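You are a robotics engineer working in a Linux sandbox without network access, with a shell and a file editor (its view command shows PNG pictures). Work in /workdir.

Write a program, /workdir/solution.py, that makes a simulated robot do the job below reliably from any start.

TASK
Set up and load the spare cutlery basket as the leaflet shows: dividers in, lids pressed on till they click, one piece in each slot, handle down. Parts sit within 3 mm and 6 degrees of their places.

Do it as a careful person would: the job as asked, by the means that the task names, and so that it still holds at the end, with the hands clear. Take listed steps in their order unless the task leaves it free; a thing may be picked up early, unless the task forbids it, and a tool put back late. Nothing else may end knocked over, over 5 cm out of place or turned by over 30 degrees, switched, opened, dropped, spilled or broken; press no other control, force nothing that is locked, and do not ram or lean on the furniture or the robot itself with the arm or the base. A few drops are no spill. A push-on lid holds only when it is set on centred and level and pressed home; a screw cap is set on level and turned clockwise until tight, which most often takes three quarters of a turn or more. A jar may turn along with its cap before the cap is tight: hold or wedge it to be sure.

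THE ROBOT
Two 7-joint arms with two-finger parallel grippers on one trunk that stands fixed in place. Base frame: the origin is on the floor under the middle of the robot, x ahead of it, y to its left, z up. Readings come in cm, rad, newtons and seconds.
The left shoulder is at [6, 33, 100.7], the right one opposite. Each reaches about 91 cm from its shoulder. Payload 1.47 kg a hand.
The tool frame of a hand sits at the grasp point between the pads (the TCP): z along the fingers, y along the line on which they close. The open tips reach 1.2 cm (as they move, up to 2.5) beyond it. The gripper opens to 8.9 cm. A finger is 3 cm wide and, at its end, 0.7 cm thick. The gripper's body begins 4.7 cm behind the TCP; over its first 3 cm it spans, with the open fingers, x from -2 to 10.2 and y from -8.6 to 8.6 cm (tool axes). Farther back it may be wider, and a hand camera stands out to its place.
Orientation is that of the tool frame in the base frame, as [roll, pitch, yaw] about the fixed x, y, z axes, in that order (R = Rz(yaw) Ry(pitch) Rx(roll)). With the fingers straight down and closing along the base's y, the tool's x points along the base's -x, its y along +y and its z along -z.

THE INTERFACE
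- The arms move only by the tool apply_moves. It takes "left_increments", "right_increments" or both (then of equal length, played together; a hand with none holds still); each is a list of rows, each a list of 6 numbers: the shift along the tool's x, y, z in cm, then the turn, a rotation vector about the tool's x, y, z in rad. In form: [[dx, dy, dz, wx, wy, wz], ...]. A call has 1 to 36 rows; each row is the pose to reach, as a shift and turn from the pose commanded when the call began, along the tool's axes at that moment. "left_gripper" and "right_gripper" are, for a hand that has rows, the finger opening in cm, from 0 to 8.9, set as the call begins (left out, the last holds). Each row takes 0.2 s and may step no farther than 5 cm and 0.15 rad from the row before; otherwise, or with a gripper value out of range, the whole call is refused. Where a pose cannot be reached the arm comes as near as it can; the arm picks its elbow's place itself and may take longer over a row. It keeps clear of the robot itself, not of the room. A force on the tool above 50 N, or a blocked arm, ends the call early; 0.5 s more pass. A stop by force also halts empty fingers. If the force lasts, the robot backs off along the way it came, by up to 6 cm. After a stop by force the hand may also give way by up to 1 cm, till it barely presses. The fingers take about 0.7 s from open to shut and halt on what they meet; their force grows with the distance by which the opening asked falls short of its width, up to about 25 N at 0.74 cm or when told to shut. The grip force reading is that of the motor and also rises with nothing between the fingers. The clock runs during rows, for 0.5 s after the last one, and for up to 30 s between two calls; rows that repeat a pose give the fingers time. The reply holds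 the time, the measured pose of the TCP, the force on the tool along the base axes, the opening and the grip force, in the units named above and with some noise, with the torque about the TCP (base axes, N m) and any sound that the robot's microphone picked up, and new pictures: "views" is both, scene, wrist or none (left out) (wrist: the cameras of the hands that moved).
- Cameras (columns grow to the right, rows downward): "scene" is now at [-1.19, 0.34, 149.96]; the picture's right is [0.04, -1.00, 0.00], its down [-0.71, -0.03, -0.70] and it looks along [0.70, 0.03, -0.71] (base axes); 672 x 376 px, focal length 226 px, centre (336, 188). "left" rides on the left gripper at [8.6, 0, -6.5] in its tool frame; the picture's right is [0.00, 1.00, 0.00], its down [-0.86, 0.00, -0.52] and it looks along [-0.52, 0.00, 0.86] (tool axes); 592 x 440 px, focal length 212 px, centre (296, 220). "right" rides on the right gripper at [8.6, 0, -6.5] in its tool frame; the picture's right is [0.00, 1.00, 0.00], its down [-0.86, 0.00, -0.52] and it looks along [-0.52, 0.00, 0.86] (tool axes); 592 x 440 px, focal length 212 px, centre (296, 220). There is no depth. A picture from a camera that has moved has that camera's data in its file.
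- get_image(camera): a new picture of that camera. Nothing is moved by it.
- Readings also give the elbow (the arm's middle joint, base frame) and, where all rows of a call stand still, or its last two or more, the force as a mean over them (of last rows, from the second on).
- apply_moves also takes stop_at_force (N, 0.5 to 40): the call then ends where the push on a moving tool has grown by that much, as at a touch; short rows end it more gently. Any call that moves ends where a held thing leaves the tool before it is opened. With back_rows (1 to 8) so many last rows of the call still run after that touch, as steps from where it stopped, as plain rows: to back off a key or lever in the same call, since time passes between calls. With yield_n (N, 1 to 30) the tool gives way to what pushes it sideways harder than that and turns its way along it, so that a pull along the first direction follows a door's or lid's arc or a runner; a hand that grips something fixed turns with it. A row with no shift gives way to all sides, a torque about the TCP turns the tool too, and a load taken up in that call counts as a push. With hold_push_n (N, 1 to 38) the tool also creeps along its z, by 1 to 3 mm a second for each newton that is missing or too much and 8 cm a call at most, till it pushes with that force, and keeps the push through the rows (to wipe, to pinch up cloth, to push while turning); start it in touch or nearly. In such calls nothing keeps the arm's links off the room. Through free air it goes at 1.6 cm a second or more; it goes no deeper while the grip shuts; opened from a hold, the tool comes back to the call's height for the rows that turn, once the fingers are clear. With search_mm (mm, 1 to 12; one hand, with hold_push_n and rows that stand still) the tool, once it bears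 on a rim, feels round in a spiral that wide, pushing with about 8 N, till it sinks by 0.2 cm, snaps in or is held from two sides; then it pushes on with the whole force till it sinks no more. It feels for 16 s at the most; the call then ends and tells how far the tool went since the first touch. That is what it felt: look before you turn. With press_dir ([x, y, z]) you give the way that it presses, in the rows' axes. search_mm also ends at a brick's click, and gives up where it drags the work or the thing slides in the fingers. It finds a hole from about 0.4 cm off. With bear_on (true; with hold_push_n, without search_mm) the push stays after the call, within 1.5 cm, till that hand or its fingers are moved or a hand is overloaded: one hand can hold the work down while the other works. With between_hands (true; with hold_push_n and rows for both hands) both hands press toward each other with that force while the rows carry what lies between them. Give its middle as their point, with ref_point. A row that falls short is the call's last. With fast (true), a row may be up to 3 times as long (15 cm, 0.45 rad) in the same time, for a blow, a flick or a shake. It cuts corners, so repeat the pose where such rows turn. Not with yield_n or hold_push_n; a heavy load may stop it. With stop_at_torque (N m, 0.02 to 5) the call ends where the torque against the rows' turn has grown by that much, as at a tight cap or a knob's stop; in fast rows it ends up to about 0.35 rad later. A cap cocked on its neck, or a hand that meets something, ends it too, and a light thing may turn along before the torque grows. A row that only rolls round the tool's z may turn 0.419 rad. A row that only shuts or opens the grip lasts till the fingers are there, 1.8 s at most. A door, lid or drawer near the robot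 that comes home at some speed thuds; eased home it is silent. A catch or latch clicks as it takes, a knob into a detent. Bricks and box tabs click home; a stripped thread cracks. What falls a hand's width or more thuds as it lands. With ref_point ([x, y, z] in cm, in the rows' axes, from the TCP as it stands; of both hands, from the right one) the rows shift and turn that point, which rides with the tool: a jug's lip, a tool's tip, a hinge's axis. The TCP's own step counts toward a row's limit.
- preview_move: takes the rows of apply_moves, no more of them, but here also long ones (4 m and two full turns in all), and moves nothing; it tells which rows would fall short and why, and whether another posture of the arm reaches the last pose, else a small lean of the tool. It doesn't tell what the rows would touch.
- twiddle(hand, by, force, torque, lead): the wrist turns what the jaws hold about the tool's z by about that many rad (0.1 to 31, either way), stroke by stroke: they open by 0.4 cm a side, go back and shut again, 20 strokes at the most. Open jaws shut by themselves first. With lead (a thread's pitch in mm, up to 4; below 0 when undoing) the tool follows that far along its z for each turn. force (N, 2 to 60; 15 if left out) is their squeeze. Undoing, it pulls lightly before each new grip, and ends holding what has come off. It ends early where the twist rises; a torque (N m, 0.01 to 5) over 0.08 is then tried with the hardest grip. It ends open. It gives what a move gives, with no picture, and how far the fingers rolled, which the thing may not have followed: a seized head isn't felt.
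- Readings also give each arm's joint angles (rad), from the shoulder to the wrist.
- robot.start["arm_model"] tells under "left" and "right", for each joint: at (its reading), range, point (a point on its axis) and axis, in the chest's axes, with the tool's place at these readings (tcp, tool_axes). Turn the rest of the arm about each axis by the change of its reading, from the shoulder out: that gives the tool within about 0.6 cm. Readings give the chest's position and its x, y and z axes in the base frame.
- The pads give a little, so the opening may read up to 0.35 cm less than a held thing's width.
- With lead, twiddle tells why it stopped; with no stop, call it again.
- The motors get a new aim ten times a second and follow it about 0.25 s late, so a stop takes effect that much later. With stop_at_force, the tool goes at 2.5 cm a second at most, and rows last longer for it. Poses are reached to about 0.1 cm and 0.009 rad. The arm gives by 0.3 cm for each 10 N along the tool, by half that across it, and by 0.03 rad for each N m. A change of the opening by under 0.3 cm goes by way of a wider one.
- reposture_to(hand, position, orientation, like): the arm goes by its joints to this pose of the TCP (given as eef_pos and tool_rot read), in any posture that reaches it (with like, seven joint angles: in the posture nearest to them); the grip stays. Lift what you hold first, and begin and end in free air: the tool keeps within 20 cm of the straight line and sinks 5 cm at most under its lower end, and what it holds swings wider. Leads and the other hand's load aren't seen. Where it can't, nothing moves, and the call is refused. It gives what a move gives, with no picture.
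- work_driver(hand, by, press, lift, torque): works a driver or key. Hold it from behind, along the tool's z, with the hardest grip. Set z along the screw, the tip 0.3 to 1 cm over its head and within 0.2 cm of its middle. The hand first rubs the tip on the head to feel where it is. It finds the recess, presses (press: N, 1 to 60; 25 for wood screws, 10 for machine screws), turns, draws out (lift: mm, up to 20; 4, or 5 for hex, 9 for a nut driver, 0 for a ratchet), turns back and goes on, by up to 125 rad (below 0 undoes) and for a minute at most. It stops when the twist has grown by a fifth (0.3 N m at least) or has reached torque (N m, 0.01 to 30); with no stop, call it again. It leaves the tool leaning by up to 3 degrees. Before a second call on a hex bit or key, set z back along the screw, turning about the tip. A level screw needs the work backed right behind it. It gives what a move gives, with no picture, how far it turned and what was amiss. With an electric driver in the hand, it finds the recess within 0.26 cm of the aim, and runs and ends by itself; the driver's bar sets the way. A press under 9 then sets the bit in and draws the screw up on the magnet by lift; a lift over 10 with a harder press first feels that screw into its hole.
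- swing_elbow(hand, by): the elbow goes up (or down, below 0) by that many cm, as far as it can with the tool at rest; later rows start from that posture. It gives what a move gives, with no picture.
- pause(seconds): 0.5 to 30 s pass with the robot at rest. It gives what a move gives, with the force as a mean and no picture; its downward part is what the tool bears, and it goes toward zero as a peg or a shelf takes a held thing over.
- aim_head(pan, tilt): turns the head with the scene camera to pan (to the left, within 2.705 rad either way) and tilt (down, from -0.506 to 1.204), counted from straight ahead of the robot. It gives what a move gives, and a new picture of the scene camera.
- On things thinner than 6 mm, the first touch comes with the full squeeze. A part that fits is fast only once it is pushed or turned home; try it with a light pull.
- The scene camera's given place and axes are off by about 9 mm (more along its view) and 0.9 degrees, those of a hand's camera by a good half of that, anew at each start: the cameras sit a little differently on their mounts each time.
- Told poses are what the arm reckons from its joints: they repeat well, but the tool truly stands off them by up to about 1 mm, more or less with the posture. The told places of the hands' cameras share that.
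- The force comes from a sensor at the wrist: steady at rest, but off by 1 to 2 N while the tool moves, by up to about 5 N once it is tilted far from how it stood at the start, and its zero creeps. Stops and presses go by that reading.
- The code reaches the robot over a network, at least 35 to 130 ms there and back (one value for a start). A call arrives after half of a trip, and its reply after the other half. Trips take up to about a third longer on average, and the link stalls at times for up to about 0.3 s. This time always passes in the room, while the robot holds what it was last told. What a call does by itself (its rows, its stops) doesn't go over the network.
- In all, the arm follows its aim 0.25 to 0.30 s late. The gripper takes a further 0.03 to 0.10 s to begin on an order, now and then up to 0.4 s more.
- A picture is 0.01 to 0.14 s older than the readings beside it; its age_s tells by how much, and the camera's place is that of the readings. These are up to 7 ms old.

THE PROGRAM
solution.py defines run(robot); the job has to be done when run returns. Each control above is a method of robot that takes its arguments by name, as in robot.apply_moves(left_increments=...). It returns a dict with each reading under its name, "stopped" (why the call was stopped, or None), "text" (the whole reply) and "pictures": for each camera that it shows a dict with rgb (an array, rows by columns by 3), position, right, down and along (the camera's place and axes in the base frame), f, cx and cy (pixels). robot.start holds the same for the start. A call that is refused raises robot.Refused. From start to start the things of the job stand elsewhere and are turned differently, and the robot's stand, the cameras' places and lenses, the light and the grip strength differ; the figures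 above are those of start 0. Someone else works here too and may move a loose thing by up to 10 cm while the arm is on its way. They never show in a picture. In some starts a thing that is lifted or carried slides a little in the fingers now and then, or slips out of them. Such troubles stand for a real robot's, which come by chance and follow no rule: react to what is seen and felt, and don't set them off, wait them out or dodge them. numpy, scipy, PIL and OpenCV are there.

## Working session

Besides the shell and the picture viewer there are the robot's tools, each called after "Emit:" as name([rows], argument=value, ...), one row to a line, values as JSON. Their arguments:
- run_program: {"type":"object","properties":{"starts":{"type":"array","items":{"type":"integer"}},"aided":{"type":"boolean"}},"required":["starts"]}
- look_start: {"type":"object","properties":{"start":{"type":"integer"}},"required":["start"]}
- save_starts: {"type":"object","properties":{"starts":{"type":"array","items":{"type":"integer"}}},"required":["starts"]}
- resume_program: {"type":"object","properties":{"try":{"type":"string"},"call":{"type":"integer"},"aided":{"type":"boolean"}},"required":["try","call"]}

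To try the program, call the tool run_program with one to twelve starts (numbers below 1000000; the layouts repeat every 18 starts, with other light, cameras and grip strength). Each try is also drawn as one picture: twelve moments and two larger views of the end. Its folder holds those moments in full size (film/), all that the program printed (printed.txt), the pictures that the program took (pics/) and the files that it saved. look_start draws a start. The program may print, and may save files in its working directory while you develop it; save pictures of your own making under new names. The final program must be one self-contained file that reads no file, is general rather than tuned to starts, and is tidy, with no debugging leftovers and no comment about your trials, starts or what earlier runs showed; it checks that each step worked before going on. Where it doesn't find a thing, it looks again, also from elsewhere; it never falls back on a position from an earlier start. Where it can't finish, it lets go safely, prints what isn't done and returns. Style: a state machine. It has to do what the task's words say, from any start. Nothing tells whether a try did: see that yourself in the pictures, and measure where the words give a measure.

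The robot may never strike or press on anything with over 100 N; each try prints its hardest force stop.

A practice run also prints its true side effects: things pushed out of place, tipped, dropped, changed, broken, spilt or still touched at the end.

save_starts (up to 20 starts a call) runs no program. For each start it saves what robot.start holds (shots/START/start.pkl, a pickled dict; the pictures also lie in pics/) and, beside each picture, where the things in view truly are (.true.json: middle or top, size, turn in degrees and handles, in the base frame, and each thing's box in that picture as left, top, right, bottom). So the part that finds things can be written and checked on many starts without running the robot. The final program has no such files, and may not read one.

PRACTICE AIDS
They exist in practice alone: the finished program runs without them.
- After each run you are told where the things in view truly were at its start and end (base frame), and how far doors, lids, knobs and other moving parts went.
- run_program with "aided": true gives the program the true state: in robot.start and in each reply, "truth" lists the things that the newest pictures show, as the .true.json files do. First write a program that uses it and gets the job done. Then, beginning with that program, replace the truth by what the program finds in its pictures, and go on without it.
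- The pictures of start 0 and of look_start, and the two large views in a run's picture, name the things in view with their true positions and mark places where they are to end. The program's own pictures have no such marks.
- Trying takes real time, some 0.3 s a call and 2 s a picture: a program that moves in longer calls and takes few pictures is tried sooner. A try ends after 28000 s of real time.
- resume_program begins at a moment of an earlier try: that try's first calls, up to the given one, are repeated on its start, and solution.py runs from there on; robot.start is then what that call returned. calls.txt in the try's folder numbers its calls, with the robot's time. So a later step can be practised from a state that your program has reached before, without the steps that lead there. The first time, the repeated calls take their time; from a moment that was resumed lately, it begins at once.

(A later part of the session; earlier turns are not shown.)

```bash
cd /workdir; cat src/d_arm.py src/e_bench.py
```

```text
# ---------------------------------------------------------------- moving

class Trouble(Exception):
    """A step did not go as planned."""


class Part:
    """One part: its kind, and its pose on the table or, while it is held, in the tool frame."""

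    def __init__(self, kind, pose):
        self.kind, self.pose = kind, pose

    def boxes(self, frame=np.eye(4), margin=0.0):
        return boxes_at(frame @ self.pose, self.kind.boxes, margin)


class Linkage:
    """An arm's joints: where they put the tool, and which angles suit a pose best."""

    # The easy range of each joint, the strain per radian beyond it, and the strain per radian within.
    EASY = np.array([(-1.4, -0.9, -1.0, 1.15, -1.5, -0.9, -2.5), (1.4, 1.3, 1.0, 2.7, 1.5, 1.8, 2.5)])
    BEYOND = np.array((1.0, 1.0, 1.0, 3.3, 1.0, 2.0, 3.0))
    WITHIN = np.array((0.05, 0.05, 0.45, 0.0, 0.3, 0.05, 0.1))
    SEEDS = np.array([(0, 0.3, 0, 1.7, swivel, bend, roll) for swivel, bend in ((0, 1), (1.3, 0.6), (-1.3, 0.6))
                      for roll in (-2, 0, 2)], float)

    def __init__(self, model, chest):
        self.rest, self.limits = np.array(model["at"]), np.array(model["range"]).T + ((0.12,), (-0.12,))
        self.limits[0, 3] = 0.7
        self.points = placed(chest, model["point"])
        self.axes = unit(np.array(model["axis"])) @ chest[:3, :3].T
        self.tool = chest @ pose_of(model["tcp"], np.transpose(model["tool_axes"]))

    def forward(self, angles):
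        """For each row of angles: the tool's pose, and each joint's point and axis."""
        frames, points, axes = np.tile(np.eye(4), (len(angles), 1, 1)), [], []
        for point, axis, change in zip(self.points, self.axes, (angles - self.rest).T):
            points.append(frames[:, :3, :3] @ point + frames[:, :3, 3])
            axes.append(frames[:, :3, :3] @ axis)
            joint = np.tile(np.eye(4), (len(angles), 1, 1))
            joint[:, :3, :3] = Rotation.from_rotvec(change[:, None] * axis).as_matrix()
            joint[:, :3, 3] = point - joint[:, :3, :3] @ point
            frames = frames @ joint
        return frames @ self.tool, np.stack(points, 1), np.stack(axes, 1)

    def solve(self, goals, angles, ease=(3.0,) * 22):
        """From these angles on, reach each goal, easing the joints on the way; gives angles and strains."""
        for weight in (*ease, *[0.003] * 8):
            tools, points, axes = self.forward(angles)
            twist = Rotation.from_matrix(goals[:, :3, :3] @ tools[:, :3, :3].transpose(0, 2, 1)).as_rotvec()
            miss = np.c_[goals[:, :3, 3] - tools[:, :3, 3], 20 * twist]
            effect = np.concatenate([np.cross(axes, tools[:, None, :3, 3] - points), 20 * axes], 2)
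            beyond = angles - np.clip(angles, *self.EASY)
            slope = self.BEYOND ** 2 * beyond + self.WITHIN ** 2 * angles
            stiffness = weight * (self.BEYOND ** 2 * (beyond != 0) + self.WITHIN ** 2) + 1
            step = np.linalg.solve(effect @ effect.transpose(0, 2, 1) + stiffness[:, None] * np.eye(7),
                                   effect @ miss[..., None] - weight * slope[..., None])[..., 0]
            angles = np.clip(angles + step / np.maximum(np.abs(step).max(1, keepdims=True) / 0.4, 1), *self.limits)
        strains = ((self.BEYOND * beyond) ** 2 + (self.WITHIN * angles) ** 2).sum(1)
        return angles, np.where(np.linalg.norm(miss, axis=1) < 0.15, strains, np.inf)

    def postures(self, goals):
        """For each goal, the angles and strains of the postures that the seeds lead to."""
        angles, strains = self.solve(np.repeat(goals, len(self.SEEDS), 0), np.tile(self.SEEDS, (len(goals), 1)))
        return angles.reshape(len(goals), -1, 7), strains.reshape(len(goals), -1)

    def strains(self, goals):
        """How hard each goal is to reach: about 0 if easy, over 2 if awkward, infinite if out of reach."""
        return self.postures(goals)[1].min(1)


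class Link:
    """The robot's controls, and the newest readings."""

    def __init__(self, robot):
        self.robot, self.readings = robot, dict(robot.start)

    def call(self, control, **arguments):
        try:
            reply = getattr(self.robot, control)(**arguments)
        except self.robot.Refused as refusal:
            raise Trouble(f"{control} was refused: {refusal}") from None
        self.readings.update(reply)
        return reply


class Arm:
    """One arm, with its camera and what it holds."""

    # How far to rise before a swing, to sink after it, and to draw back toward the robot for it.
    DETOURS = ((0, 0, 0), (0, 5, 0), (5, 0, 0), (5, 5, 0), (10, 0, 0), (10, 5, 0), (5, 10, 0), (10, 10, 0), (10, 5, 6),
               (10, 10, 6), (16, 5, 0), (16, 10, 0), (16, 10, 10), (22, 10, 0), (22, 18, 0), (22, 18, 10))

    def __init__(self, link, side):
        readings = link.readings
        self.link, self.side, self.sign = link, side, 1 if side == "left" else -1
        self.linkage = Linkage(readings["arm_model"][side],
                               pose_of(readings["chest position"], np.transpose(readings["chest axes"])))
        self.correction, self.load, self.heard = np.eye(4), None, ""

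    def reading(self, name):
        return np.array(self.link.readings[f"{self.side}_{name}"], float)

    @property
    def pose(self):
        return pose_of(self.reading("eef_pos"), Rotation.from_euler("xyz", self.reading("tool_rot")).as_matrix())

    @property
    def opening(self):
        return float(self.reading("gripper_width"))

    def boxes(self):
        """The hand and what it holds, in the tool frame."""
        return hand_boxes(self.opening) + (self.load.boxes() if self.load else [])

    def holding_at(self, pose):
        """The tool's pose that brings the load to this pose."""
        return pose @ inverse(self.load.pose)

    def look(self):
        picture = self.link.call("get_image", camera=self.side)["pictures"][self.side]
        return View(picture, self.pose, self.opening, self.correction)

    def order(self, control, **arguments):
        """Give an order that moves the arm; tells whether a force stopped it."""
        reply = self.link.call(control, **arguments)
        self.heard += reply["text"]
        if self.load and ("left the tool" in reply["text"] or self.opening < 0.15):
            self.load = None
            raise Trouble("the part slipped out of the fingers")
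        if "left the tool" in reply["text"]:
            raise Trouble("the move ended early")
        if "out of reach" in reply["text"]:
            raise Trouble(f"the {self.side} arm fell short")
        if reply["stopped"] and "stop_at_force" not in arguments:
            raise Trouble(f"the {self.side} arm was stopped: {reply['stopped']}")
        return bool(reply["stopped"])

    def move(self, *legs, grip=None, limit=None):
        """Go straight to each (pose, cm per row) in turn; tells whether a touch of limit N ended it."""
        waypoints = [self.pose]
        for goal, pace in legs:
            start, step = waypoints[-1], step_between(waypoints[-1], goal)
            count = int(np.ceil(max(np.linalg.norm(step[:3]) / pace, np.linalg.norm(step[3:]) / 0.1) - 1e-3))
            waypoints += [start @ nudge(step * (index + 1) / count) for index in range(count)]
        waypoints = waypoints[1:] + waypoints[-1:]
        options = {"stop_at_force": limit} if limit else {}
        if grip is not None:
            options[f"{self.side}_gripper"] = grip
        for first in range(0, len(waypoints), 36):
            options[f"{self.side}_increments"] = [step_between(self.pose, pose).tolist()
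                                                  for pose in waypoints[first:first + 36]]
            if self.order("apply_moves", **options):
                return True
        return False

    def open(self, opening):
        self.load = None
        if abs(self.opening - opening) > 0.3:
            self.move(grip=opening)

    def close(self, load, width):
        """Shut the fingers on a part of this width."""
        self.move(grip=0.0)
        if not max(width - 0.4, 0.2) < self.opening < width + 0.3:
            raise Trouble(f"the fingers did not get hold of the {load.kind.name}")
        self.load = load

    def travel(self, goal, obstacles):
        """Swing by the joints to a pose, with straight moves before and after as far as need be."""
        starts = np.array([shift(-back, 0, rise) @ self.pose for rise, _, back in self.DETOURS])
        ends = np.array([shift(-back / 2, 0, fall) @ goal for _, fall, back in self.DETOURS])
        now = np.tile(self.reading("joint angles"), (len(starts), 1))
        firsts, first_strains = self.linkage.solve(starts, now, ease=(0.003,) * 6)
        choices, strains = self.linkage.postures(np.array([goal]))
        choice = np.argmin(strains[0] + 0.12 * np.abs(choices[0] - now[0]).max(1))
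        lasts, last_strains = self.linkage.solve(ends, np.tile(choices[0, choice], (len(ends), 1)), ease=(3.0,) * 4)
        points = skin(self.boxes(), 1.5)

        def room(tools):
            return clearance(np.vstack([placed(tool, points) for tool in tools]), obstacles)

        for index, (rise, fall, back) in enumerate(self.DETOURS):
            if np.isinf(last_strains[index]) or (rise and np.isinf(first_strains[index])):
                continue
            swing = self.linkage.forward(np.linspace(firsts[index], lasts[index], 24))[0]
            needed = min(3.0, room(swing[:1]) - 0.2, room(swing[-1:]) - 0.2)
            if needed < 1.0 or room(swing) < needed:
                continue
            if rise:
                self.move((raised(self.pose, rise - back / 2), 3.5), (starts[index], 3.5))
            self.order("reposture_to", hand=self.side, position=ends[index][:3, 3].tolist(), like=lasts[index].tolist(),
                       orientation=Rotation.from_matrix(goal[:3, :3]).as_euler("xyz").tolist())
            if fall:
                self.move((raised(goal, fall - back / 4), 3.0), (goal, 3.0))
            return
        raise Trouble(f"the {self.side} arm found no free way")


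# ---------------------------------------------------------------- what is known of the table

TABLE = box((25, 130), (-90, 90), (MAT_Z - 10, MAT_Z))
# The room that the leaflet may take up, in the frame of the basket as first found.
LEAFLET = box((10.5, 45), (-35, 35), (0, 27))


def camera_at(place, way, lean):
    """The tool's pose that puts its camera at a place, toward the heading way and leaning that way."""
    return shift(*place) @ turn("z", way) @ hand_over(0, 0, lean, depth=0) @ shift(-8.6, 0, 6.5)


def middle_of(part):
    return placed(part.pose, part.kind.boxes[0].pose[:3, 3])


def settled(pose):
    """A part's measured pose, taken as level unless it clearly tilts."""
    return pose if pose[2, 2] < np.cos(np.radians(3.5)) else levelled(pose, pose[2, 3])


class Bench:
    """The basket, the parts that are in it and those that are loose, as last seen."""

    def __init__(self):
        self.basket = self.home = self.front = None
        self.loose, self.holders, self.fitted = [], [], []

    def obstacles(self, but=None):
        """Everything on the table but one loose part."""
        if self.basket is None:
            return [box((25, 130), (-90, 90), (MAT_Z, MAT_Z + 12))]
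        boxes = self.holders + boxes_at(self.home, [LEAFLET]) + boxes_at(self.basket, BASKET.body)
        boxes += [one for part in self.fitted for one in part.boxes(self.basket)]
        return boxes + [one for part in self.loose if part is not but for one in part.boxes()]

    def note_loose(self, parts):
        """Take these for the loose parts; the first ones seen also tell where the stands and rails are."""
        self.loose = sorted(parts, key=lambda part: -part.pose[1, 3])
        if self.front is None:
            self.holders = [one for part in parts for one in boxes_at(settled(part.pose), part.kind.holder)]
            dividers = [part.pose[:3, 3] for part in parts if part.kind is DIVIDER]
            self.front = shift(*np.median(dividers or [placed(self.basket, (-16, 0, 0))], axis=0))

    def standing(self, frame):
        """The boxes of the cutlery that stands in the basket."""
        return [one for part in self.fitted if part.kind in PIECES for one in part.boxes(frame)]

    def sight_basket(self, view, screens=()):
        """The basket's pose as this picture shows it."""
        assembly = Assembly([part.pose for part in self.fitted if part.kind is LID])
        screens = list(screens) + self.standing(self.basket)
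        fit = refine([view], self.basket, assembly, (0.5, 0.5, 0.15, 0.3, 0.3, 2), screens, 10.0, shift(z=BASKET.top))
        if fit.share < 0.5:
            raise Trouble("the basket is not where it was")
        self.basket = levelled(fit.pose @ shift(z=BASKET.top), MAT_Z)
        return levelled(fit.pose @ shift(z=BASKET.top), fit.pose[2, 3])


def crowding(points, obstacles, wanted):
    """A cost for points that come nearer to something than wanted; infinite where they touch."""
    room = clearance(points, obstacles)
    return 3 * max(1 - room / wanted, 0) if room > 0 else np.inf


def reach_costs(arm, tools, rise):
    """The arm's strain at each tool pose and that much above it, whichever is more."""
    goals = np.array([(tool, raised(tool, rise)) for tool in tools])
    return arm.linkage.strains(goals.reshape(-1, 4, 4)).reshape(-1, 2).max(1)


def grip_costs(arm, pose, grips):
    """How well the arm can hold a part at this pose with each grip."""
    return reach_costs(arm, [pose @ grip.tool for grip in grips], 10) + [grip.dislike for grip in grips]


def cheapest(options, costs, aim):
    if not np.isfinite(costs).any():
        raise Trouble(f"there is no way to {aim}")
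    return options[int(np.argmin(costs))]
```

```bash
cd /workdir; cat src/f_job.py
```

```text
# ---------------------------------------------------------------- the job

class State(Enum):
    FIND_BASKET = auto()
    CALIBRATE = auto()
    SEARCH = auto()
    CHOOSE = auto()
    PICK = auto()
    RELAY = auto()
    INSERT_DIVIDER = auto()
    SET_LID = auto()
    PRESS_LID = auto()
    HAND_OVER = auto()
    INSERT_PIECE = auto()
    RECOVER = auto()
    FINISH = auto()
    DONE = auto()


# Which arm takes which loose part, by which end and grip, and whether only to pass it to the other arm.
Plan = namedtuple("Plan", "arm part flip grip relay")

MOST_TROUBLES = 5


class Job:
    """The state machine.  Each state has a method of its name, which gives the next state."""

    def __init__(self, robot):
        link = Link(robot)
        self.arms = [Arm(link, "left"), Arm(link, "right")]
        self.bench, self.todo, self.given_up = Bench(), list(STEPS), []
        self.parked, self.calibrated = [], []
        self.plan = self.arm = None
        self.troubles = self.searches = 0

    def run(self, state=State.FIND_BASKET):
        while state is not State.DONE:
            try:
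                state = getattr(self, state.name.lower())()
            except Trouble as trouble:
                print(f"{self.todo[0].label if self.todo else 'at the end'}: {trouble}")
                self.troubles += 1
                state = State.RECOVER

    # ------------------------------------------------------------ helpers

    @property
    def step(self):
        return self.todo[0]

    def other(self, arm):
        return self.arms[arm is self.arms[0]]

    def go(self, arm, goal):
        """Bring one hand to a pose, with the other out of the way unless it offers a part."""
        other = self.other(arm)
        if not other.load:
            self.park(other)
        self.parked = [side for side in self.parked if side != arm.side]
        arm.travel(goal, [TABLE] + self.bench.obstacles() + boxes_at(other.pose, other.boxes()))

    def park(self, arm):
        if arm.side not in self.parked:
            other = self.other(arm)
            arm.travel(camera_at((40, 40 * arm.sign, MAT_Z + 39), -40 * arm.sign, 15),
                       [TABLE] + self.bench.obstacles() + boxes_at(other.pose, other.boxes()))
            self.parked.append(arm.side)

    def look_from(self, place):
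        """A picture straight down from a place, by the hand that gets there best."""
        options = [(arm, camera_at(place, way, 31)) for arm in self.arms for way in (0, -35 * arm.sign)]
        costs = [arm.linkage.strains(np.array([tool]))[0] + 0.02 * abs(place[1] - 33 * arm.sign)
                 + 0.01 * abs(heading(tool)) for arm, tool in options]
        arm, tool = cheapest(options, costs, "look there")
        arm.open(0.0)
        self.go(arm, tool)
        return arm.look()

    def sight_load(self, arm, views, spread, screens=(), reach=10.0):
        """Measure how the load sits in the fingers; it may have slid, most of all about their pads."""
        kind, pose = arm.load.kind, arm.pose @ arm.load.pose
        pads = shift(*placed(inverse(arm.load.pose), (0, 0, 1.5)))
        fit = refine(views, pose, kind, spread, screens, reach, pads)
        if fit.share < 0.35:
            raise Trouble(f"the {kind.name} does not sit in the fingers as it should")
        arm.load.pose = inverse(arm.pose) @ fit.pose

    def step_done(self, pose):
        self.bench.fitted.append(Part(self.todo.pop(0).kind, pose))
        self.troubles = self.searches = 0
        return State.CHOOSE

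    # ------------------------------------------------------------ finding

    def find_basket(self):
        for x, y in ((54, -4), (54, 20), (54, -28), (64, -4), (44, -4)):
            basket = find_basket(self.look_from((x, y, MAT_Z + 40)), (x + 14, y))
            if basket is not None:
                self.bench.basket = basket
                self.bench.home = basket if self.bench.home is None else self.bench.home
                return State.CALIBRATE
        raise Trouble("the basket is nowhere to be seen")

    def calibrate(self):
        """Each hand looks at the basket's rim from several sides, to learn how its camera sits."""
        for arm in sorted(self.arms, key=lambda arm: arm.side in self.parked):
            if arm.side in self.calibrated:
                continue
            side = arm.sign
            tools = [camera_at(placed(self.bench.basket, (x, y * side, BASKET.top + z)), way * side, lean)
                     for x, y, z, way, lean in ((-5, 2, 20, 0, 31), (-10, 10, 20, -90, 45),
                                                (-18, 4, 13, -170, -35), (-11, 13, 17, 90, -10))]
            arm.open(0.0)
            views = []
            for tool, strain in zip(tools, arm.linkage.strains(np.array(tools))):
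                if np.isfinite(strain):
                    self.go(arm, tool)
                    views.append(arm.look())
            arm.correction, fit = calibrate(views, self.bench.basket)
            if len(views) < 2 or fit.share < 0.5:
                raise Trouble(f"the {arm.side} camera's pictures of the basket do not agree")
            self.bench.basket = levelled(fit.pose, MAT_Z)
            self.calibrated.append(arm.side)
        return State.SEARCH

    def search(self):
        """Look the table over for loose parts, each time from other places."""
        x, z, y = ((-21, 32, 33), (-12, 38, 26), (-26, 27, 38))[self.searches % 3]
        self.searches += 1
        kinds, parts = {step.kind for step in self.todo}, []
        stretches = [(y, 33), (0, 0), (-y, -33)]
        for camera_y, middle_y in stretches[::-1] if "left" in self.parked else stretches:
            view = self.look_from(placed(self.bench.home, (x, camera_y, z)))
            centre, size = placed(self.bench.home, (-8, middle_y, 0))[:2], (24, 26 if middle_y else 16)
            for kind in kinds:
                for pose in find_parts(view, kind, centre, size, self.bench.basket):
                    part = Part(kind, pose)
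                    if clearance([middle_of(part)], [one for known in parts for one in known.boxes()]) > 0.6:
                        parts.append(part)
        self.bench.note_loose(parts)
        return State.CHOOSE

    # ------------------------------------------------------------ taking a part

    def choose(self):
        """Settle the part, arm and grip for the next step."""
        if not self.todo:
            return State.FINISH
        kind, place = self.step.kind, self.bench.basket @ self.step.place
        parts = [part for part in self.bench.loose if part.kind is kind]
        if not parts and self.searches < 3:
            return State.SEARCH
        if not parts:
            raise Trouble(f"no loose {kind.name} is to be seen")
        plans, costs = [], []
        for rank, part in enumerate(parts):
            grips, obstacles = kind.grips(part.pose), self.bench.obstacles(but=part)
            last_grips = kind.head_grips() if kind in PIECES else grips
            for arm in self.arms:
                own, others = (grip_costs(one, place, last_grips) for one in (arm, self.other(arm)))
                direct, relayed = (others.min(), own.min()) if kind in PIECES else (own, others.min())
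                for flip in (0,) if kind in PIECES else (0, 180):
                    pose = settled(part.pose) @ turn("z", flip)
                    taking = grip_costs(arm, pose, grips) + rank + [
                        crowding(placed(pose @ grip.tool, skin(hand_boxes(kind.opening))), obstacles, 0.6)
                        for grip in grips]
                    for relay, finishing in ((False, direct), (True, relayed + 3)):
                        plans += [Plan(arm, part, flip, grip, relay) for grip in range(len(grips))]
                        costs += list(taking + finishing)
            if min(costs) < rank + 4.5:
                break
        self.plan = cheapest(plans, costs, f"take a {kind.name}")
        self.arm = self.plan.arm
        return State.PICK

    def pick(self):
        """Look at the part again from just above, then take it."""
        arm, part, flip, grip, relay = self.plan
        kind, planned = part.kind, settled(part.pose) @ turn("z", flip)
        arm.open(kind.opening)
        self.go(arm, raised(planned @ kind.grips(planned)[grip].tool, 9))
        centre = middle_of(part)
        seen = [Part(kind, pose)
                for pose in find_parts(arm.look(), kind, centre[:2], (9, 9), self.bench.basket, planned)]
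        near = [one for one in seen if np.linalg.norm(middle_of(one) - centre) < 2]
        if not near:
            raise Trouble(f"the {kind.name} is not where it was")
        ends = [settled(near[0].pose) @ turn("z", way) for way in ((0,) if kind in PIECES else (0, 180))]
        part.pose = min(ends, key=lambda pose: apart(pose, planned)[1])
        if apart(part.pose, planned)[1] > 15:
            return State.CHOOSE
        tool = part.pose @ kind.grips(part.pose)[grip].tool
        arm.move((raised(tool, 3), 3))
        if arm.move((raised(tool, 0.6), 0.5), (tool, 0.2), limit=4):
            if arm.pose[2, 3] > tool[2, 3] + 0.4:
                raise Trouble(f"the fingers met something above the {kind.name}")
            arm.move((raised(arm.pose, 0.08), 1))
        tool = raised(tool, arm.pose[2, 3] - tool[2, 3])
        arm.close(Part(kind, inverse(tool) @ part.pose), kind.width)
        self.bench.loose.remove(part)
        arm.move((raised(tool, 2), 1), (raised(tool, 6), 2.5))
        if relay:
            return State.RELAY
        return {DIVIDER: State.INSERT_DIVIDER, LID: State.SET_LID}.get(kind, State.HAND_OVER)

    def relay(self):
        self.lay_down(self.arm, self.other(self.arm))
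        return State.CHOOSE

    def lay_down(self, arm, taker):
        """Set the load on a free spot before the basket, where the taker can pick it up."""
        kind, obstacles = arm.load.kind, self.bench.obstacles()
        if kind in PIECES:
            lying, ways = shift(-kind.length / 2, 0, kind.half_thickness), (90, -90)
        else:
            lying, ways = np.eye(4), (0, 60, -60)
        spots = [levelled(self.bench.front @ shift(x, y), MAT_Z) @ turn("z", way) @ lying
                 for x in (0, -2.5) for y in range(-24, 25, 6) for way in ways]
        points = skin(hand_boxes(arm.opening + 1.4) + arm.load.boxes())
        costs = np.array([crowding(placed(arm.holding_at(spot), points), obstacles, 1.0) for spot in spots])
        costs += reach_costs(arm, [arm.holding_at(spot) for spot in spots], 6)
        for index in np.flatnonzero(np.isfinite(costs)):
            costs[index] += grip_costs(taker, spots[index], kind.grips(spots[index])).min()
            costs[index] += 0.02 * np.linalg.norm(spots[index][:2, 3] - arm.pose[:2, 3])
        spot = cheapest(spots, costs, f"lay the {kind.name} down")
        tool = arm.holding_at(spot)
        self.go(arm, raised(tool, 6))
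        fingers = placed(tool, skin(hand_boxes(arm.opening)))[:, 2].min()
        tool = raised(tool, max(MAT_Z - fingers, 0))
        arm.move((raised(tool, 1.5), 2.5))
        arm.move((raised(tool, 0.6), 0.5), (raised(tool, -1), 0.15), limit=3)
        arm.open(arm.opening + 1.4)
        self.bench.loose.insert(0, Part(kind, spot))
        arm.move((raised(tool, 8), 3))

    # ------------------------------------------------------------ dividers and lids

    def insert_divider(self):
        arm, place = self.arm, self.step.place
        mouth = BASKET.top - BASKET.floor
        before = raised(arm.holding_at(self.bench.basket @ place @ shift(-13)), mouth + 2)
        self.go(arm, before)
        for aside in ((0, 0), (0.12, 0), (-0.12, 0), (0, 0.12), (0, -0.12)):
            self.sight_load(arm, [arm.look()], (0.4, 0.15, 0.1, 0.1, 0.3, 0.5))
            arm.move((raised(arm.holding_at(self.bench.basket @ place), mouth + 2), 3))
            basket = self.bench.sight_basket(arm.look(), arm.load.boxes(arm.pose, 0.15))
            seat = arm.holding_at(basket @ shift(*aside) @ place)
            arm.move((raised(seat, mouth + 0.5), 1))
            if not arm.move((raised(seat, mouth - 1.2), 0.15), limit=4):
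                break
            arm.move((raised(seat, mouth + 2), 1), (before, 3))
        else:
            raise Trouble("the divider does not go into its grooves")
        arm.move((raised(seat, 0.6), 0.5), (raised(seat, -0.4), 0.15), limit=6)
        if arm.pose[2, 3] > seat[2, 3] + 0.4:
            raise Trouble("the divider sticks half way")
        arm.open(DIVIDER.opening)
        arm.move((raised(seat, 8), 3))
        view = arm.look()
        goal = self.bench.sight_basket(view) @ place
        fit = refine([view], goal, DIVIDER, (0.1, 0.3, 0.3, 0.1, 2, 2), reach=4.0, pivot=shift(z=DIVIDER.top))
        if fit.share < 0.4 or apart(fit.pose, goal)[0] > 0.5:
            raise Trouble("the divider is not seen in its grooves")
        return self.step_done(place)

    def set_lid(self):
        arm, place = self.arm, self.step.place
        self.go(arm, raised(arm.holding_at(self.bench.basket @ place), 3))
        for _ in range(3):
            view = arm.look()
            self.sight_load(arm, [view], (0.4, 0.2, 0.3, 1, 5, 1))
            seat = arm.holding_at(self.bench.sight_basket(view, arm.load.boxes(arm.pose, 0.15)) @ place)
            distance, angle = apart(arm.pose, raised(seat, 3))
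            if distance < 0.6 and angle < 2.5:
                break
            arm.move((raised(seat, 3), 1))
        arm.heard = ""
        arm.move((raised(seat, 1.1), 1))
        arm.move((raised(seat, -0.3), 0.1), limit=5)
        arm.open(LID.opening)
        arm.move((raised(seat, 7), 3))
        return State.PRESS_LID

    def sight_lid(self, arm):
        """The basket's pose, and that of the lid of this step in the basket's frame."""
        view, place = arm.look(), self.step.place
        basket = self.bench.sight_basket(view, boxes_at(self.bench.basket @ place, LID.boxes, 0.2))
        fit = refine([view], basket @ place, LID, (0.4, 0.4, 0.4, 3, 3, 3))
        if fit.share < 0.5:
            raise Trouble("the lid is not seen on the basket")
        return basket, inverse(basket) @ fit.pose

    def press_lid(self):
        """Press on the lid's middle, beside the slot, till it clicks."""
        arm, place = self.arm, self.step.place
        basket, lid = self.sight_lid(arm)
        if np.linalg.norm((lid - place)[:2, 3]) > 0.35:
            raise Trouble("the lid lies off its place")
        presses = [Grip(hand_over(1.5 * np.cos(np.radians(lean)), LID.top + corner_drop(lean), lean), dislike)
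                   for lean, dislike in ((20, 0.0), (30, 0.2), (42, 0.6))]
        tool = basket @ place @ cheapest(presses, grip_costs(arm, basket @ place, presses), "press the lid").tool
        arm.move((raised(tool, 4), 3), grip=2.6)
        for force in (20, 30):
            arm.move((raised(tool, 0.9), 2))
            arm.move((raised(tool, -1.5), 0.12), limit=force)
            if "snap" in arm.heard or "click" in arm.heard:
                break
        else:
            raise Trouble("the lid did not click")
        arm.move((raised(tool, 7) @ shift(-5), 3))
        lid = self.sight_lid(arm)[1]
        if apart(lid, place)[0] > 0.35:
            raise Trouble("the lid is not home")
        return self.step_done(shift(*lid[:2, 3], BASKET.top))

    # ------------------------------------------------------------ cutlery

    def hand_over(self):
        """One hand offers the piece level over the mat, and the other takes it by the head."""
        giver, taker = self.arm, self.other(self.arm)
        kind, obstacles = giver.load.kind, [TABLE] + self.bench.obstacles()
        opening, grips = kind.head_width + 1.2, kind.head_grips()
        hand = skin(hand_boxes(opening))
        giving = boxes_at(inverse(giver.load.pose), hand_boxes(kind.opening))
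        costs = grip_costs(taker, self.bench.basket @ self.step.place, grips)
        costs += [crowding(placed(grip.tool, hand), giving, 1.5) for grip in grips]
        grip = cheapest(grips, costs, "take the piece over").tool
        offers = [levelled(self.bench.front @ shift(0, y), MAT_Z + 7) @ turn("z", way * taker.sign) @ shift(-9)
                  for y in range(-12, 13, 6) for way in (90, 110)]
        points = np.vstack([placed(grip, hand), skin(giving)])
        costs = reach_costs(giver, [giver.holding_at(offer) for offer in offers], 5)
        costs += reach_costs(taker, [offer @ grip for offer in offers], 8)
        costs += [crowding(placed(offer, points), obstacles, 2.5) + 0.01 * abs(abs(heading(offer)) - 90)
                  for offer in offers]
        offer = cheapest(offers, costs, "offer the piece")
        self.go(giver, giver.holding_at(offer))
        taker.open(opening)
        self.go(taker, offer @ grip @ shift(z=-5.5))
        hands = [one for arm in self.arms for one in boxes_at(arm.pose, hand_boxes(arm.opening), 0.15)]
        self.sight_load(giver, [taker.look(), giver.look()], (0.4, 0.2, 0.3, 0.5, 4, 0.7), hands)
        piece = giver.pose @ giver.load.pose
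        tool = piece @ grip
        taker.move((tool @ shift(z=-3.5), 2))
        if taker.move((tool, 0.5), limit=4):
            raise Trouble("the fingers met the piece's head")
        taker.close(Part(kind, inverse(grip)), kind.head_width)
        giver.open(kind.opening)
        giver.move((raised(giver.pose, 6) @ shift(z=-1), 2.5))
        self.arm = taker
        return State.INSERT_PIECE

    def insert_piece(self):
        arm, kind, place = self.arm, self.step.kind, self.step.place
        lid_place = next(part.pose for part in self.bench.fitted
                         if part.kind is LID and abs(part.pose[1, 3] - place[1, 3]) < 1)
        slot = shift(place[0, 3], 0, BASKET.floor - BASKET.top) @ turn("y", -90)
        mouth = BASKET.top + LID.top - BASKET.floor
        hover = raised(self.bench.basket @ lid_place @ slot, mouth + 2.4)
        self.go(arm, arm.holding_at(hover @ shift(z=place[0, 3] + 10.5)))
        self.sight_load(arm, [arm.look()], (0.3, 0.15, 0.15, 2, 4, 2), reach=14.0)
        arm.move((arm.holding_at(hover), 2.5))
        for aside in (0, 0.12, -0.12, 0.24, -0.24):
            view = arm.look()
            self.sight_load(arm, [view], (0.15, 0.1, 0.1, 1, 1.5, 1), reach=6.0)
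            held = arm.load.boxes(arm.pose, 0.15)
            basket = self.bench.sight_basket(view, held)
            lid = refine([view], basket @ lid_place, LID, (0.1, 0.1, 0.05, 0.1, 0.1, 0.5),
                         held + self.bench.standing(basket), 3.0).pose
            seat = arm.holding_at(lid @ shift(aside) @ slot)
            arm.move((raised(seat, mouth + 0.6), 1))
            if not arm.move((raised(seat, mouth - 1.0), 0.12), limit=3):
                break
            arm.move((raised(seat, mouth + 2.4), 1))
        else:
            raise Trouble("the handle does not go into its slot")
        opening = kind.head_width + 1.0
        hand, standing = skin(hand_boxes(opening), 0.4), self.bench.standing(basket)
        height = next((height for height in np.arange(0.2, 4, 0.25)
                       if clearance(placed(raised(seat, height), hand), standing) > 0.4), 4.0)
        arm.move((raised(seat, height), 0.5), limit=5)
        if arm.pose[2, 3] > seat[2, 3] + height + 2:
            raise Trouble("the handle sticks in its slot")
        arm.open(opening)
        arm.move((arm.pose @ shift(z=-4), 2), (raised(arm.pose @ shift(z=-6), 2), 2.5))
        view = arm.look()
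        piece = self.bench.sight_basket(view) @ lid_place @ slot
        face = [(x, y, kind.half_thickness) for x in mouth + np.array((0.5, 0.75, 1.0)) for y in (-0.3, 0, 0.3)]
        if np.median(view.tint_at(kind.tint, placed(piece, face))) < 8:
            raise Trouble("the piece is not seen in its slot")
        return self.step_done(lid_place @ slot)

    # ------------------------------------------------------------ trouble, and the end

    def recover(self):
        """Free the hands, then take stock of the table anew."""
        return State.FINISH

    def finish(self):
        if self.troubles > MOST_TROUBLES:
            return State.DONE
        for arm in self.arms:
            if not arm.load:
                self.park(arm)
        undone = [step.label for step in self.given_up + self.todo]
        print("Not done: " + ", ".join(undone) if undone else "The basket is set up and loaded.")
        return State.DONE


def run(robot):
    Job(robot).run()
```

```bash
cd /workdir; cat dev/hooks.py dev/lib.py dev/build.py dev/fake.py dev/vm.py
```

```text
# ================================================================ development hooks
import copyreg, glob, pickle, time, traceback, os
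np.set_printoptions(suppress=True, linewidth=220, precision=2)
DEV = dict(calls=0, state='', shots=0, truth=[], job=None)
_KINDS = {'basket': BASKET, 'divider': DIVIDER, 'lid': LID, **{p.name: p for p in PIECES}}
def _show(p): return np.round(np.r_[p[:3, 3], Rotation.from_matrix(p[:3, :3]).as_euler('xyz', degrees=True)], 2)
def _pack(o):
    if isinstance(o, (Basket, Divider, Lid, Piece)): return ('K', o.name)
    if isinstance(o, Part): return ('P', o.kind.name, o.pose)
    if isinstance(o, Step): return ('S', o.label)
    if isinstance(o, Box): return ('B', o.pose, o.half)
    if isinstance(o, Arm): return ('A', o.side)
    if isinstance(o, Plan): return ('N', [_pack(x) for x in o])
    if isinstance(o, list): return ('L', [_pack(x) for x in o])
    return ('V', o)
def _unpack(o, job):
    t = o[0]
    if t == 'K': return _KINDS[o[1]]
    if t == 'P':
        for p in job.bench.loose:
            if p.kind.name == o[1] and np.array_equal(p.pose, o[2]): return p
        return Part(_KINDS[o[1]], o[2])
    if t == 'S': return next(s for s in STEPS if s.label == o[1])
    if t == 'B': return Box(o[1], o[2])
    if t == 'A': return job.arms[o[1] == 'right']
    if t == 'N': return Plan(*[_unpack(x, job) for x in o[1]])
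    if t == 'L': return [_unpack(x, job) for x in o[1]]
    return o[1]
def _save(job, state):
    link = job.arms[0].link
    d = dict(state=state, calls=DEV['calls'], time=link.readings['time'], model=link.readings['arm_model'],
             pose=link.readings['left_eef_pos'],
             job={k: _pack(v) for k, v in vars(job).items() if k not in ('arms', 'bench')},
             bench={k: _pack(v) for k, v in vars(job.bench).items()},
             arms=[{k: _pack(v) for k, v in vars(a).items() if k not in ('link', 'linkage')} for a in job.arms])
    pickle.dump(d, open(f"state_{DEV['calls']:04d}_{state}.pkl", 'wb'))
_call = Link.call
def _logged_call(self, control, **a):
    DEV['calls'] += 1
    r = _call(self, control, **a)
    if 'truth' in r and control == 'get_image': DEV['truth'] = r['truth']
    if control != 'get_image':
        h = a.get('hand') or ('left' if 'left_increments' in a else 'right')
        extra = [l for l in r['text'].split('\n') if not l.startswith(('left_', 'right_', 'chest', 'head', 'time', 'right joints', 'left joints', 'stops so far'))]
        print(f"  {DEV['calls']} t{r['time']:.0f}", h[0], control[:3], len(a.get(h + '_increments', [])) or '', r[h + '_eef_pos'], 'F', r[h + '_wrist_force'],
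              'w', r[h + '_gripper_width'], 'q', np.round(r[h + '_joint angles'], 1).tolist(), *[e[:260] for e in extra])
    return r
Link.call = _logged_call
_look = Arm.look
def _logged_look(self):
    picture = self.link.call("get_image", camera=self.side)["pictures"][self.side]
    job = DEV['job']
    name = f"v{DEV['calls']:04d}_{DEV['state']}_{self.side[0]}.pkl"
    other = job.other(self)
    pickle.dump(dict(picture={k: (np.asarray(v, np.uint8) if k == 'rgb' else v) for k, v in picture.items()}, tool=self.pose, opening=self.opening, correction=self.correction, truth=DEV['truth'],
                     basket=job.bench.basket, load=_pack(self.load), other=(other.pose, other.opening, _pack(other.load)), fitted=_pack(job.bench.fitted),
                     label=job.todo[0].label if job.todo else ''), open(name, 'wb'))
    print('  look', name)
    if job.todo and DEV['state'] not in ('search', 'calibrate', 'find_basket'):
        kind = job.todo[0].kind.name
        for t in DEV['truth']:
            if kind in t['name'] and np.linalg.norm(np.array(t['centre'])[:2] - self.pose[:2, 3]) < 13:
                print('     T', t['name'], t['centre'], t['yaw'], t['tilt'], t['foot_top_z'])
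        for arm in job.arms:
            if arm.load:
                k = arm.load.kind; mid = placed(arm.pose @ arm.load.pose, (k.length / 2, 0, 0) if k in PIECES else (0, 0, 3.65 if k is DIVIDER else 1.1))
                near = [t for t in DEV['truth'] if k.name in t['name'] and np.linalg.norm(t['centre'] - mid) < 3]
                for t in near: print('     HELD', k.name, 'truth - model', np.array(t['centre']) - mid, 'truth', t['yaw'], t['tilt'], 'model', _show(arm.pose @ arm.load.pose)[3:])
    return View(picture, self.pose, self.opening, self.correction)
Arm.look = _logged_look
_refine = refine
def refine(views, pose, kind, spread, screens=(), reach=8.0, pivot=np.eye(4)):
    fit = _refine(views, pose, kind, spread, screens, reach, pivot)
    if DEV['state'] != 'search':
        d = step_between(pose @ pivot, fit.pose @ pivot)
        mid = placed(fit.pose, ((kind.length / 2 if kind in PIECES else 0), 0, 0))
        print('     fit', getattr(kind, 'name', 'assembly'), 'share %.2f' % fit.share, 'moved', d[:3], np.degrees(d[3:]), 'at', mid, _show(fit.pose)[3:])
    return fit
_calibrate = calibrate
def calibrate(views, basket):
    c, fit = _calibrate(views, basket)
    print('     calibration', _show(c), 'basket', _show(fit.pose), 'share %.2f' % fit.share, len(views))
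    return c, fit
def _wrap(name):
    method = getattr(Job, name)
    def wrapped(self):
        DEV['state'] = name; _save(self, name)
        print(f"== {name} {self.todo[0].label if self.todo else ''} (call {DEV['calls']}, cpu {time.process_time():.0f}, real {time.time() - DEV['t0']:.0f})")
        if STOP and STOP(self, name): return State.DONE
        out = method(self)
        if name == 'search':
            for p in self.bench.loose: print('     loose', p.kind.name, _show(p.pose))
        if name == 'choose' and out is State.PICK:
            print('     plan', self.plan.arm.side, _show(self.plan.part.pose), self.plan[2:])
        return out
    setattr(Job, name, wrapped)
for _s in State:
    if _s is not State.DONE: _wrap(_s.name.lower())
def run(robot):
    DEV['t0'] = time.time()
    state = State.FIND_BASKET
    if 'arm_model' not in robot.start:
        for f in sorted(glob.glob('/workdir/runs/*/state_*.pkl'), reverse=True):
            d = pickle.load(open(f, 'rb'))
            if abs(d['time'] - robot.start['time']) < 0.25 and np.allclose(d['pose'], robot.start['left_eef_pos'], atol=0.06) and d['state'] != 'recover': break
        else: raise SystemExit('no state')
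        print('resuming', f)
        robot.start['arm_model'] = d['model']; DEV['calls'] = d['calls']
        job = Job(robot)
        for k, v in d['bench'].items(): setattr(job.bench, k, _unpack(v, job))
        for k, v in d['job'].items(): setattr(job, k, _unpack(v, job))
        for a, s in zip(job.arms, d['arms']):
            for k, v in s.items(): setattr(a, k, _unpack(v, job))
        state = State[d['state'].upper()]
    else:
        job = Job(robot)
    DEV['job'] = job
    job.run(state)
    print('real', time.time() - DEV['t0'], 'cpu', time.process_time())
import sys,glob,pickle,os,json,time
sys.path.insert(0,'/workdir/dev')
for f in sorted(glob.glob('/workdir/src/*.py')): exec(compile(open(f).read(),f,'exec'))
from PIL import Image, ImageDraw
np.set_printoptions(suppress=True,linewidth=200,precision=3)
def stack(ims,out,c=1):
    w=max(i.width for i in ims);h=max(i.height for i in ims)
    W=Image.new('RGB',(w*c,h*((len(ims)+c-1)//c)))
    for k,i in enumerate(ims): W.paste(i,((k%c)*w,(k//c)*h))
    W.save(out)
def load(f): return pickle.load(open(glob.glob(f)[0],'rb'))
def tool_of(r,h): return pose_of(r[h+'_eef_pos'],Rotation.from_euler('xyz',r[h+'_tool_rot']).as_matrix())
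def old_view(f,corr=np.eye(4)):
    d=load(f); h=d['cam']; return View(d,pose_of(*d[h+'_pose']),d[h+'_w'],corr)
def new_view(f,corr=None):
    d=load(f); v=View(d['picture'],d['tool'],d['opening'],d['correction'] if corr is None else corr); v.d=d; return v
def show(p): return np.round(np.r_[p[:3,3],Rotation.from_matrix(p[:3,:3]).as_euler('xyz',degrees=True)],2)
def draw(view,items,scale=1,crop=None,label='',screens=()):
    im=Image.fromarray(view.rgb.astype(np.uint8)).resize((592*scale,440*scale),Image.BICUBIC); dr=ImageDraw.Draw(im)
    for pose,shape in items:
        e=shape.edges(placed(inverse(pose),view.camera[:3,3])); uv=(view.project(placed(pose,e.points))+.5)*scale
        for u,v in uv: dr.rectangle([u-.5,v-.5,u+.5,v+.5],fill=(255,0,255))
        P,px,n,_=match_edges(view,view.camera,pose,shape,screens,1.3)
        for u,v in (px+.5)*scale: dr.rectangle([u-.5,v-.5,u+.5,v+.5],fill=(0,255,0))
    if crop: im=im.crop(tuple(int(c*scale) for c in crop))
    ImageDraw.Draw(im).text((3,3),label,fill=(255,255,0)); return im
def linkages(i=6):
    s=load(f'/workdir/shots/{i}/start.pkl'); ch=pose_of(s['chest position'],np.transpose(s['chest axes']))
    return {h:Linkage(s['arm_model'][h],ch) for h in ('left','right')}
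import sys,glob
text=''.join(open(f).read() for f in sorted(glob.glob('/workdir/src/*.py')))
if len(sys.argv)>1:
    text+=open('/workdir/dev/hooks.py').read()+'\nSTOP = '+(sys.argv[2] if len(sys.argv)>2 else 'None')+'\n'
open('/workdir/solution.py','w').write(text)
compile(text,'solution.py','exec'); print(text.count('\n'),'lines')
"""Kinematic stand-in: no physics, no vision.  python3 dev/fake.py X0 Y0 seed [v]"""
from lib import *
import lib, traceback
G=lib.__dict__
class FakeRobot:
    class Refused(Exception): pass
    def __init__(s,verbose):
        s.start=load('/workdir/shots/6/start.pkl'); s.r={k:v for k,v in s.start.items() if k!='pictures'}; s.L=linkages(); s.v=verbose; s.t=0; s.n=0; s.width=0; s.worst=0
    def setp(s,h,p,q):
        s.r[h+'_eef_pos']=p[:3,3].tolist(); s.r[h+'_tool_rot']=Rotation.from_matrix(p[:3,:3]).as_euler('xyz').tolist(); s.r[h+'_joint angles']=list(q)
    def reply(s,stopped=None,text=''): s.n+=1; return dict(s.r,text=text,stopped=stopped)
    def apply_moves(s,**a):
        for h in ('left','right'):
            if h+'_increments' in a:
                p0=tool_of(s.r,h); q=np.array([s.r[h+'_joint angles']]); rows=a[h+'_increments']; text=''
                p=p0@nudge(np.array(rows[-1])); q,st=s.L[h].solve(np.array([p]),q,ease=(0.3,)*6)
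                if np.isinf(st[0]): text='out of reach'
                else: s.worst=max(s.worst,st[0])
                s.setp(h,p,q[0]); s.t+=.2*len(rows)+.7
                if h+'_gripper' in a:
                    g=a[h+'_gripper']; s.r[h+'_gripper_width']=g if g>0 else s.width
                if s.v: print('   ',h[0],'move',show(p),np.round(q[0],1),np.round(st,1))
        return s.reply(text=text+' heard: snap')
    def reposture_to(s,hand,position,orientation,like):
        s.t+=1+np.abs(np.array(like)-s.r[hand+'_joint angles']).max()*1.6
        p=pose_of(position,Rotation.from_euler('xyz',orientation).as_matrix()); s.setp(hand,p,like)
        if s.v: print('   ',hand[0],'swing',show(p),np.round(like,1))
        return s.reply()
def scene(X0,Y0,seed):
    rng=np.random.default_rng(seed); parts=[Part(DIVIDER,shift(X0,Y0+d,MAT_Z)) for d in (5.2,0,-5.2)]
    for k,ys in zip(PIECES,((41.5,37.1,32.7),(27.9,22.8,17.7),(-18.3,-22.7,-27.1),(-31.6,-36,-40.4))): parts+=[Part(k,shift(X0+5.5,Y0+y,76.2)) for y in ys]
    for y in (39,18,-16,-37):
        for _ in range(500):
            if abs(y)>30 and rng.random()<.3: p=shift(X0+rng.uniform(0,10),Y0+np.sign(y)*rng.uniform(49,54),MAT_Z-.8)@turn('z',rng.uniform(0,180))
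            else: p=shift(X0+rng.uniform(-4.5,0),Y0+y+rng.uniform(-4,5),MAT_Z)@turn('z',rng.uniform(0,180))
            if clearance(skin(boxes_at(p,LID.boxes)),[b for o in parts for b in o.boxes()+boxes_at(o.pose,o.kind.holder)])>1.0: break
        parts.append(Part(LID,p))
    return shift(X0+16.2,Y0-1.95,MAT_Z),parts
class FakeView:
    def tint_at(s,n,p): return np.full(len(p),50.)
def simulate(X0,Y0,seed,verbose=False):
    R=FakeRobot(verbose); job=Job(R); B,parts=scene(X0,Y0,seed)
    Arm.look=lambda s: FakeView()
    G['find_basket']=lambda v,c: B
    G['calibrate']=lambda v,b: (np.eye(4),Fit(b,1))
    G['refine']=lambda views,pose,*a,**k: Fit(pose,1)
    def fp(view,kind,centre,size,*a,**k):
        src=job.bench.loose if job.bench.front is not None else parts
        return [p.pose for p in src if p.kind is kind and (np.abs(middle_of(p)[:2]-centre)<size).all()]
    G['find_parts']=fp
    close=Arm.__dict__.get('_close') or Arm.close; Arm._close=close
    def cl(s,l,w): R.width=w; close(s,l,w); R.width=0
    Arm.close=cl
    state=State.FIND_BASKET; log=[]; t=time.process_time()
    while state is not State.DONE:
        try:
            if verbose: print(state.name,job.todo[0].label if job.todo else '')
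            was=state; state=getattr(job,state.name.lower())()
            if was is State.CHOOSE and state is State.PICK: log.append(job.plan.arm.side[0]+str(job.plan.grip)+('R' if job.plan.relay else ''))
            if len(log)>40: raise Trouble('loop')
        except Trouble as e:
            log.append(f'!! {job.todo[0].label if job.todo else ""} {state.name}: {e}')
            if verbose: traceback.print_exc()
            break
    print((X0,Y0,seed),'t %.0f calls %d cpu %.0f worst %.1f'%(R.t,R.n,time.process_time()-t,R.worst),*log,flush=True); return job
if __name__=='__main__':
    if len(sys.argv)>3: simulate(float(sys.argv[1]),float(sys.argv[2]),int(sys.argv[3]),len(sys.argv)>4)
    else:
        from multiprocessing import Pool
        seed=int(sys.argv[1]) if len(sys.argv)>1 else 0
        def one(a): simulate(*a)
        with Pool(2) as P: P.map(one,[(x,y,seed*100+i) for i,(x,y) in enumerate(((63,-5.5),(63,4.5),(58,-.5),(53,-.5),(53,-5.5),(48,4.5),(48,-10.5),(48,-15.5),(48,-.5),(48,-5.5),(43,-5.5),(43,-.5)))],1)
from lib import *
import argparse
ap=argparse.ArgumentParser(); ap.add_argument('files',nargs='+'); ap.add_argument('-c',type=int,default=3); ap.add_argument('-s',type=float,default=1); ap.add_argument('--crop')
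a=ap.parse_args(); ims=[]
for f in a.files:
    im=Image.fromarray(load(f)['picture']['rgb'])
    if a.crop: im=im.crop(tuple(map(int,a.crop.split(','))))
    im=im.resize((int(im.width*a.s),int(im.height*a.s)),Image.BICUBIC); ImageDraw.Draw(im).text((3,3),f[5:],fill=(255,255,0)); ims.append(im)
stack(ims,'/workdir/tmp/a.png',min(a.c,len(ims)))
```

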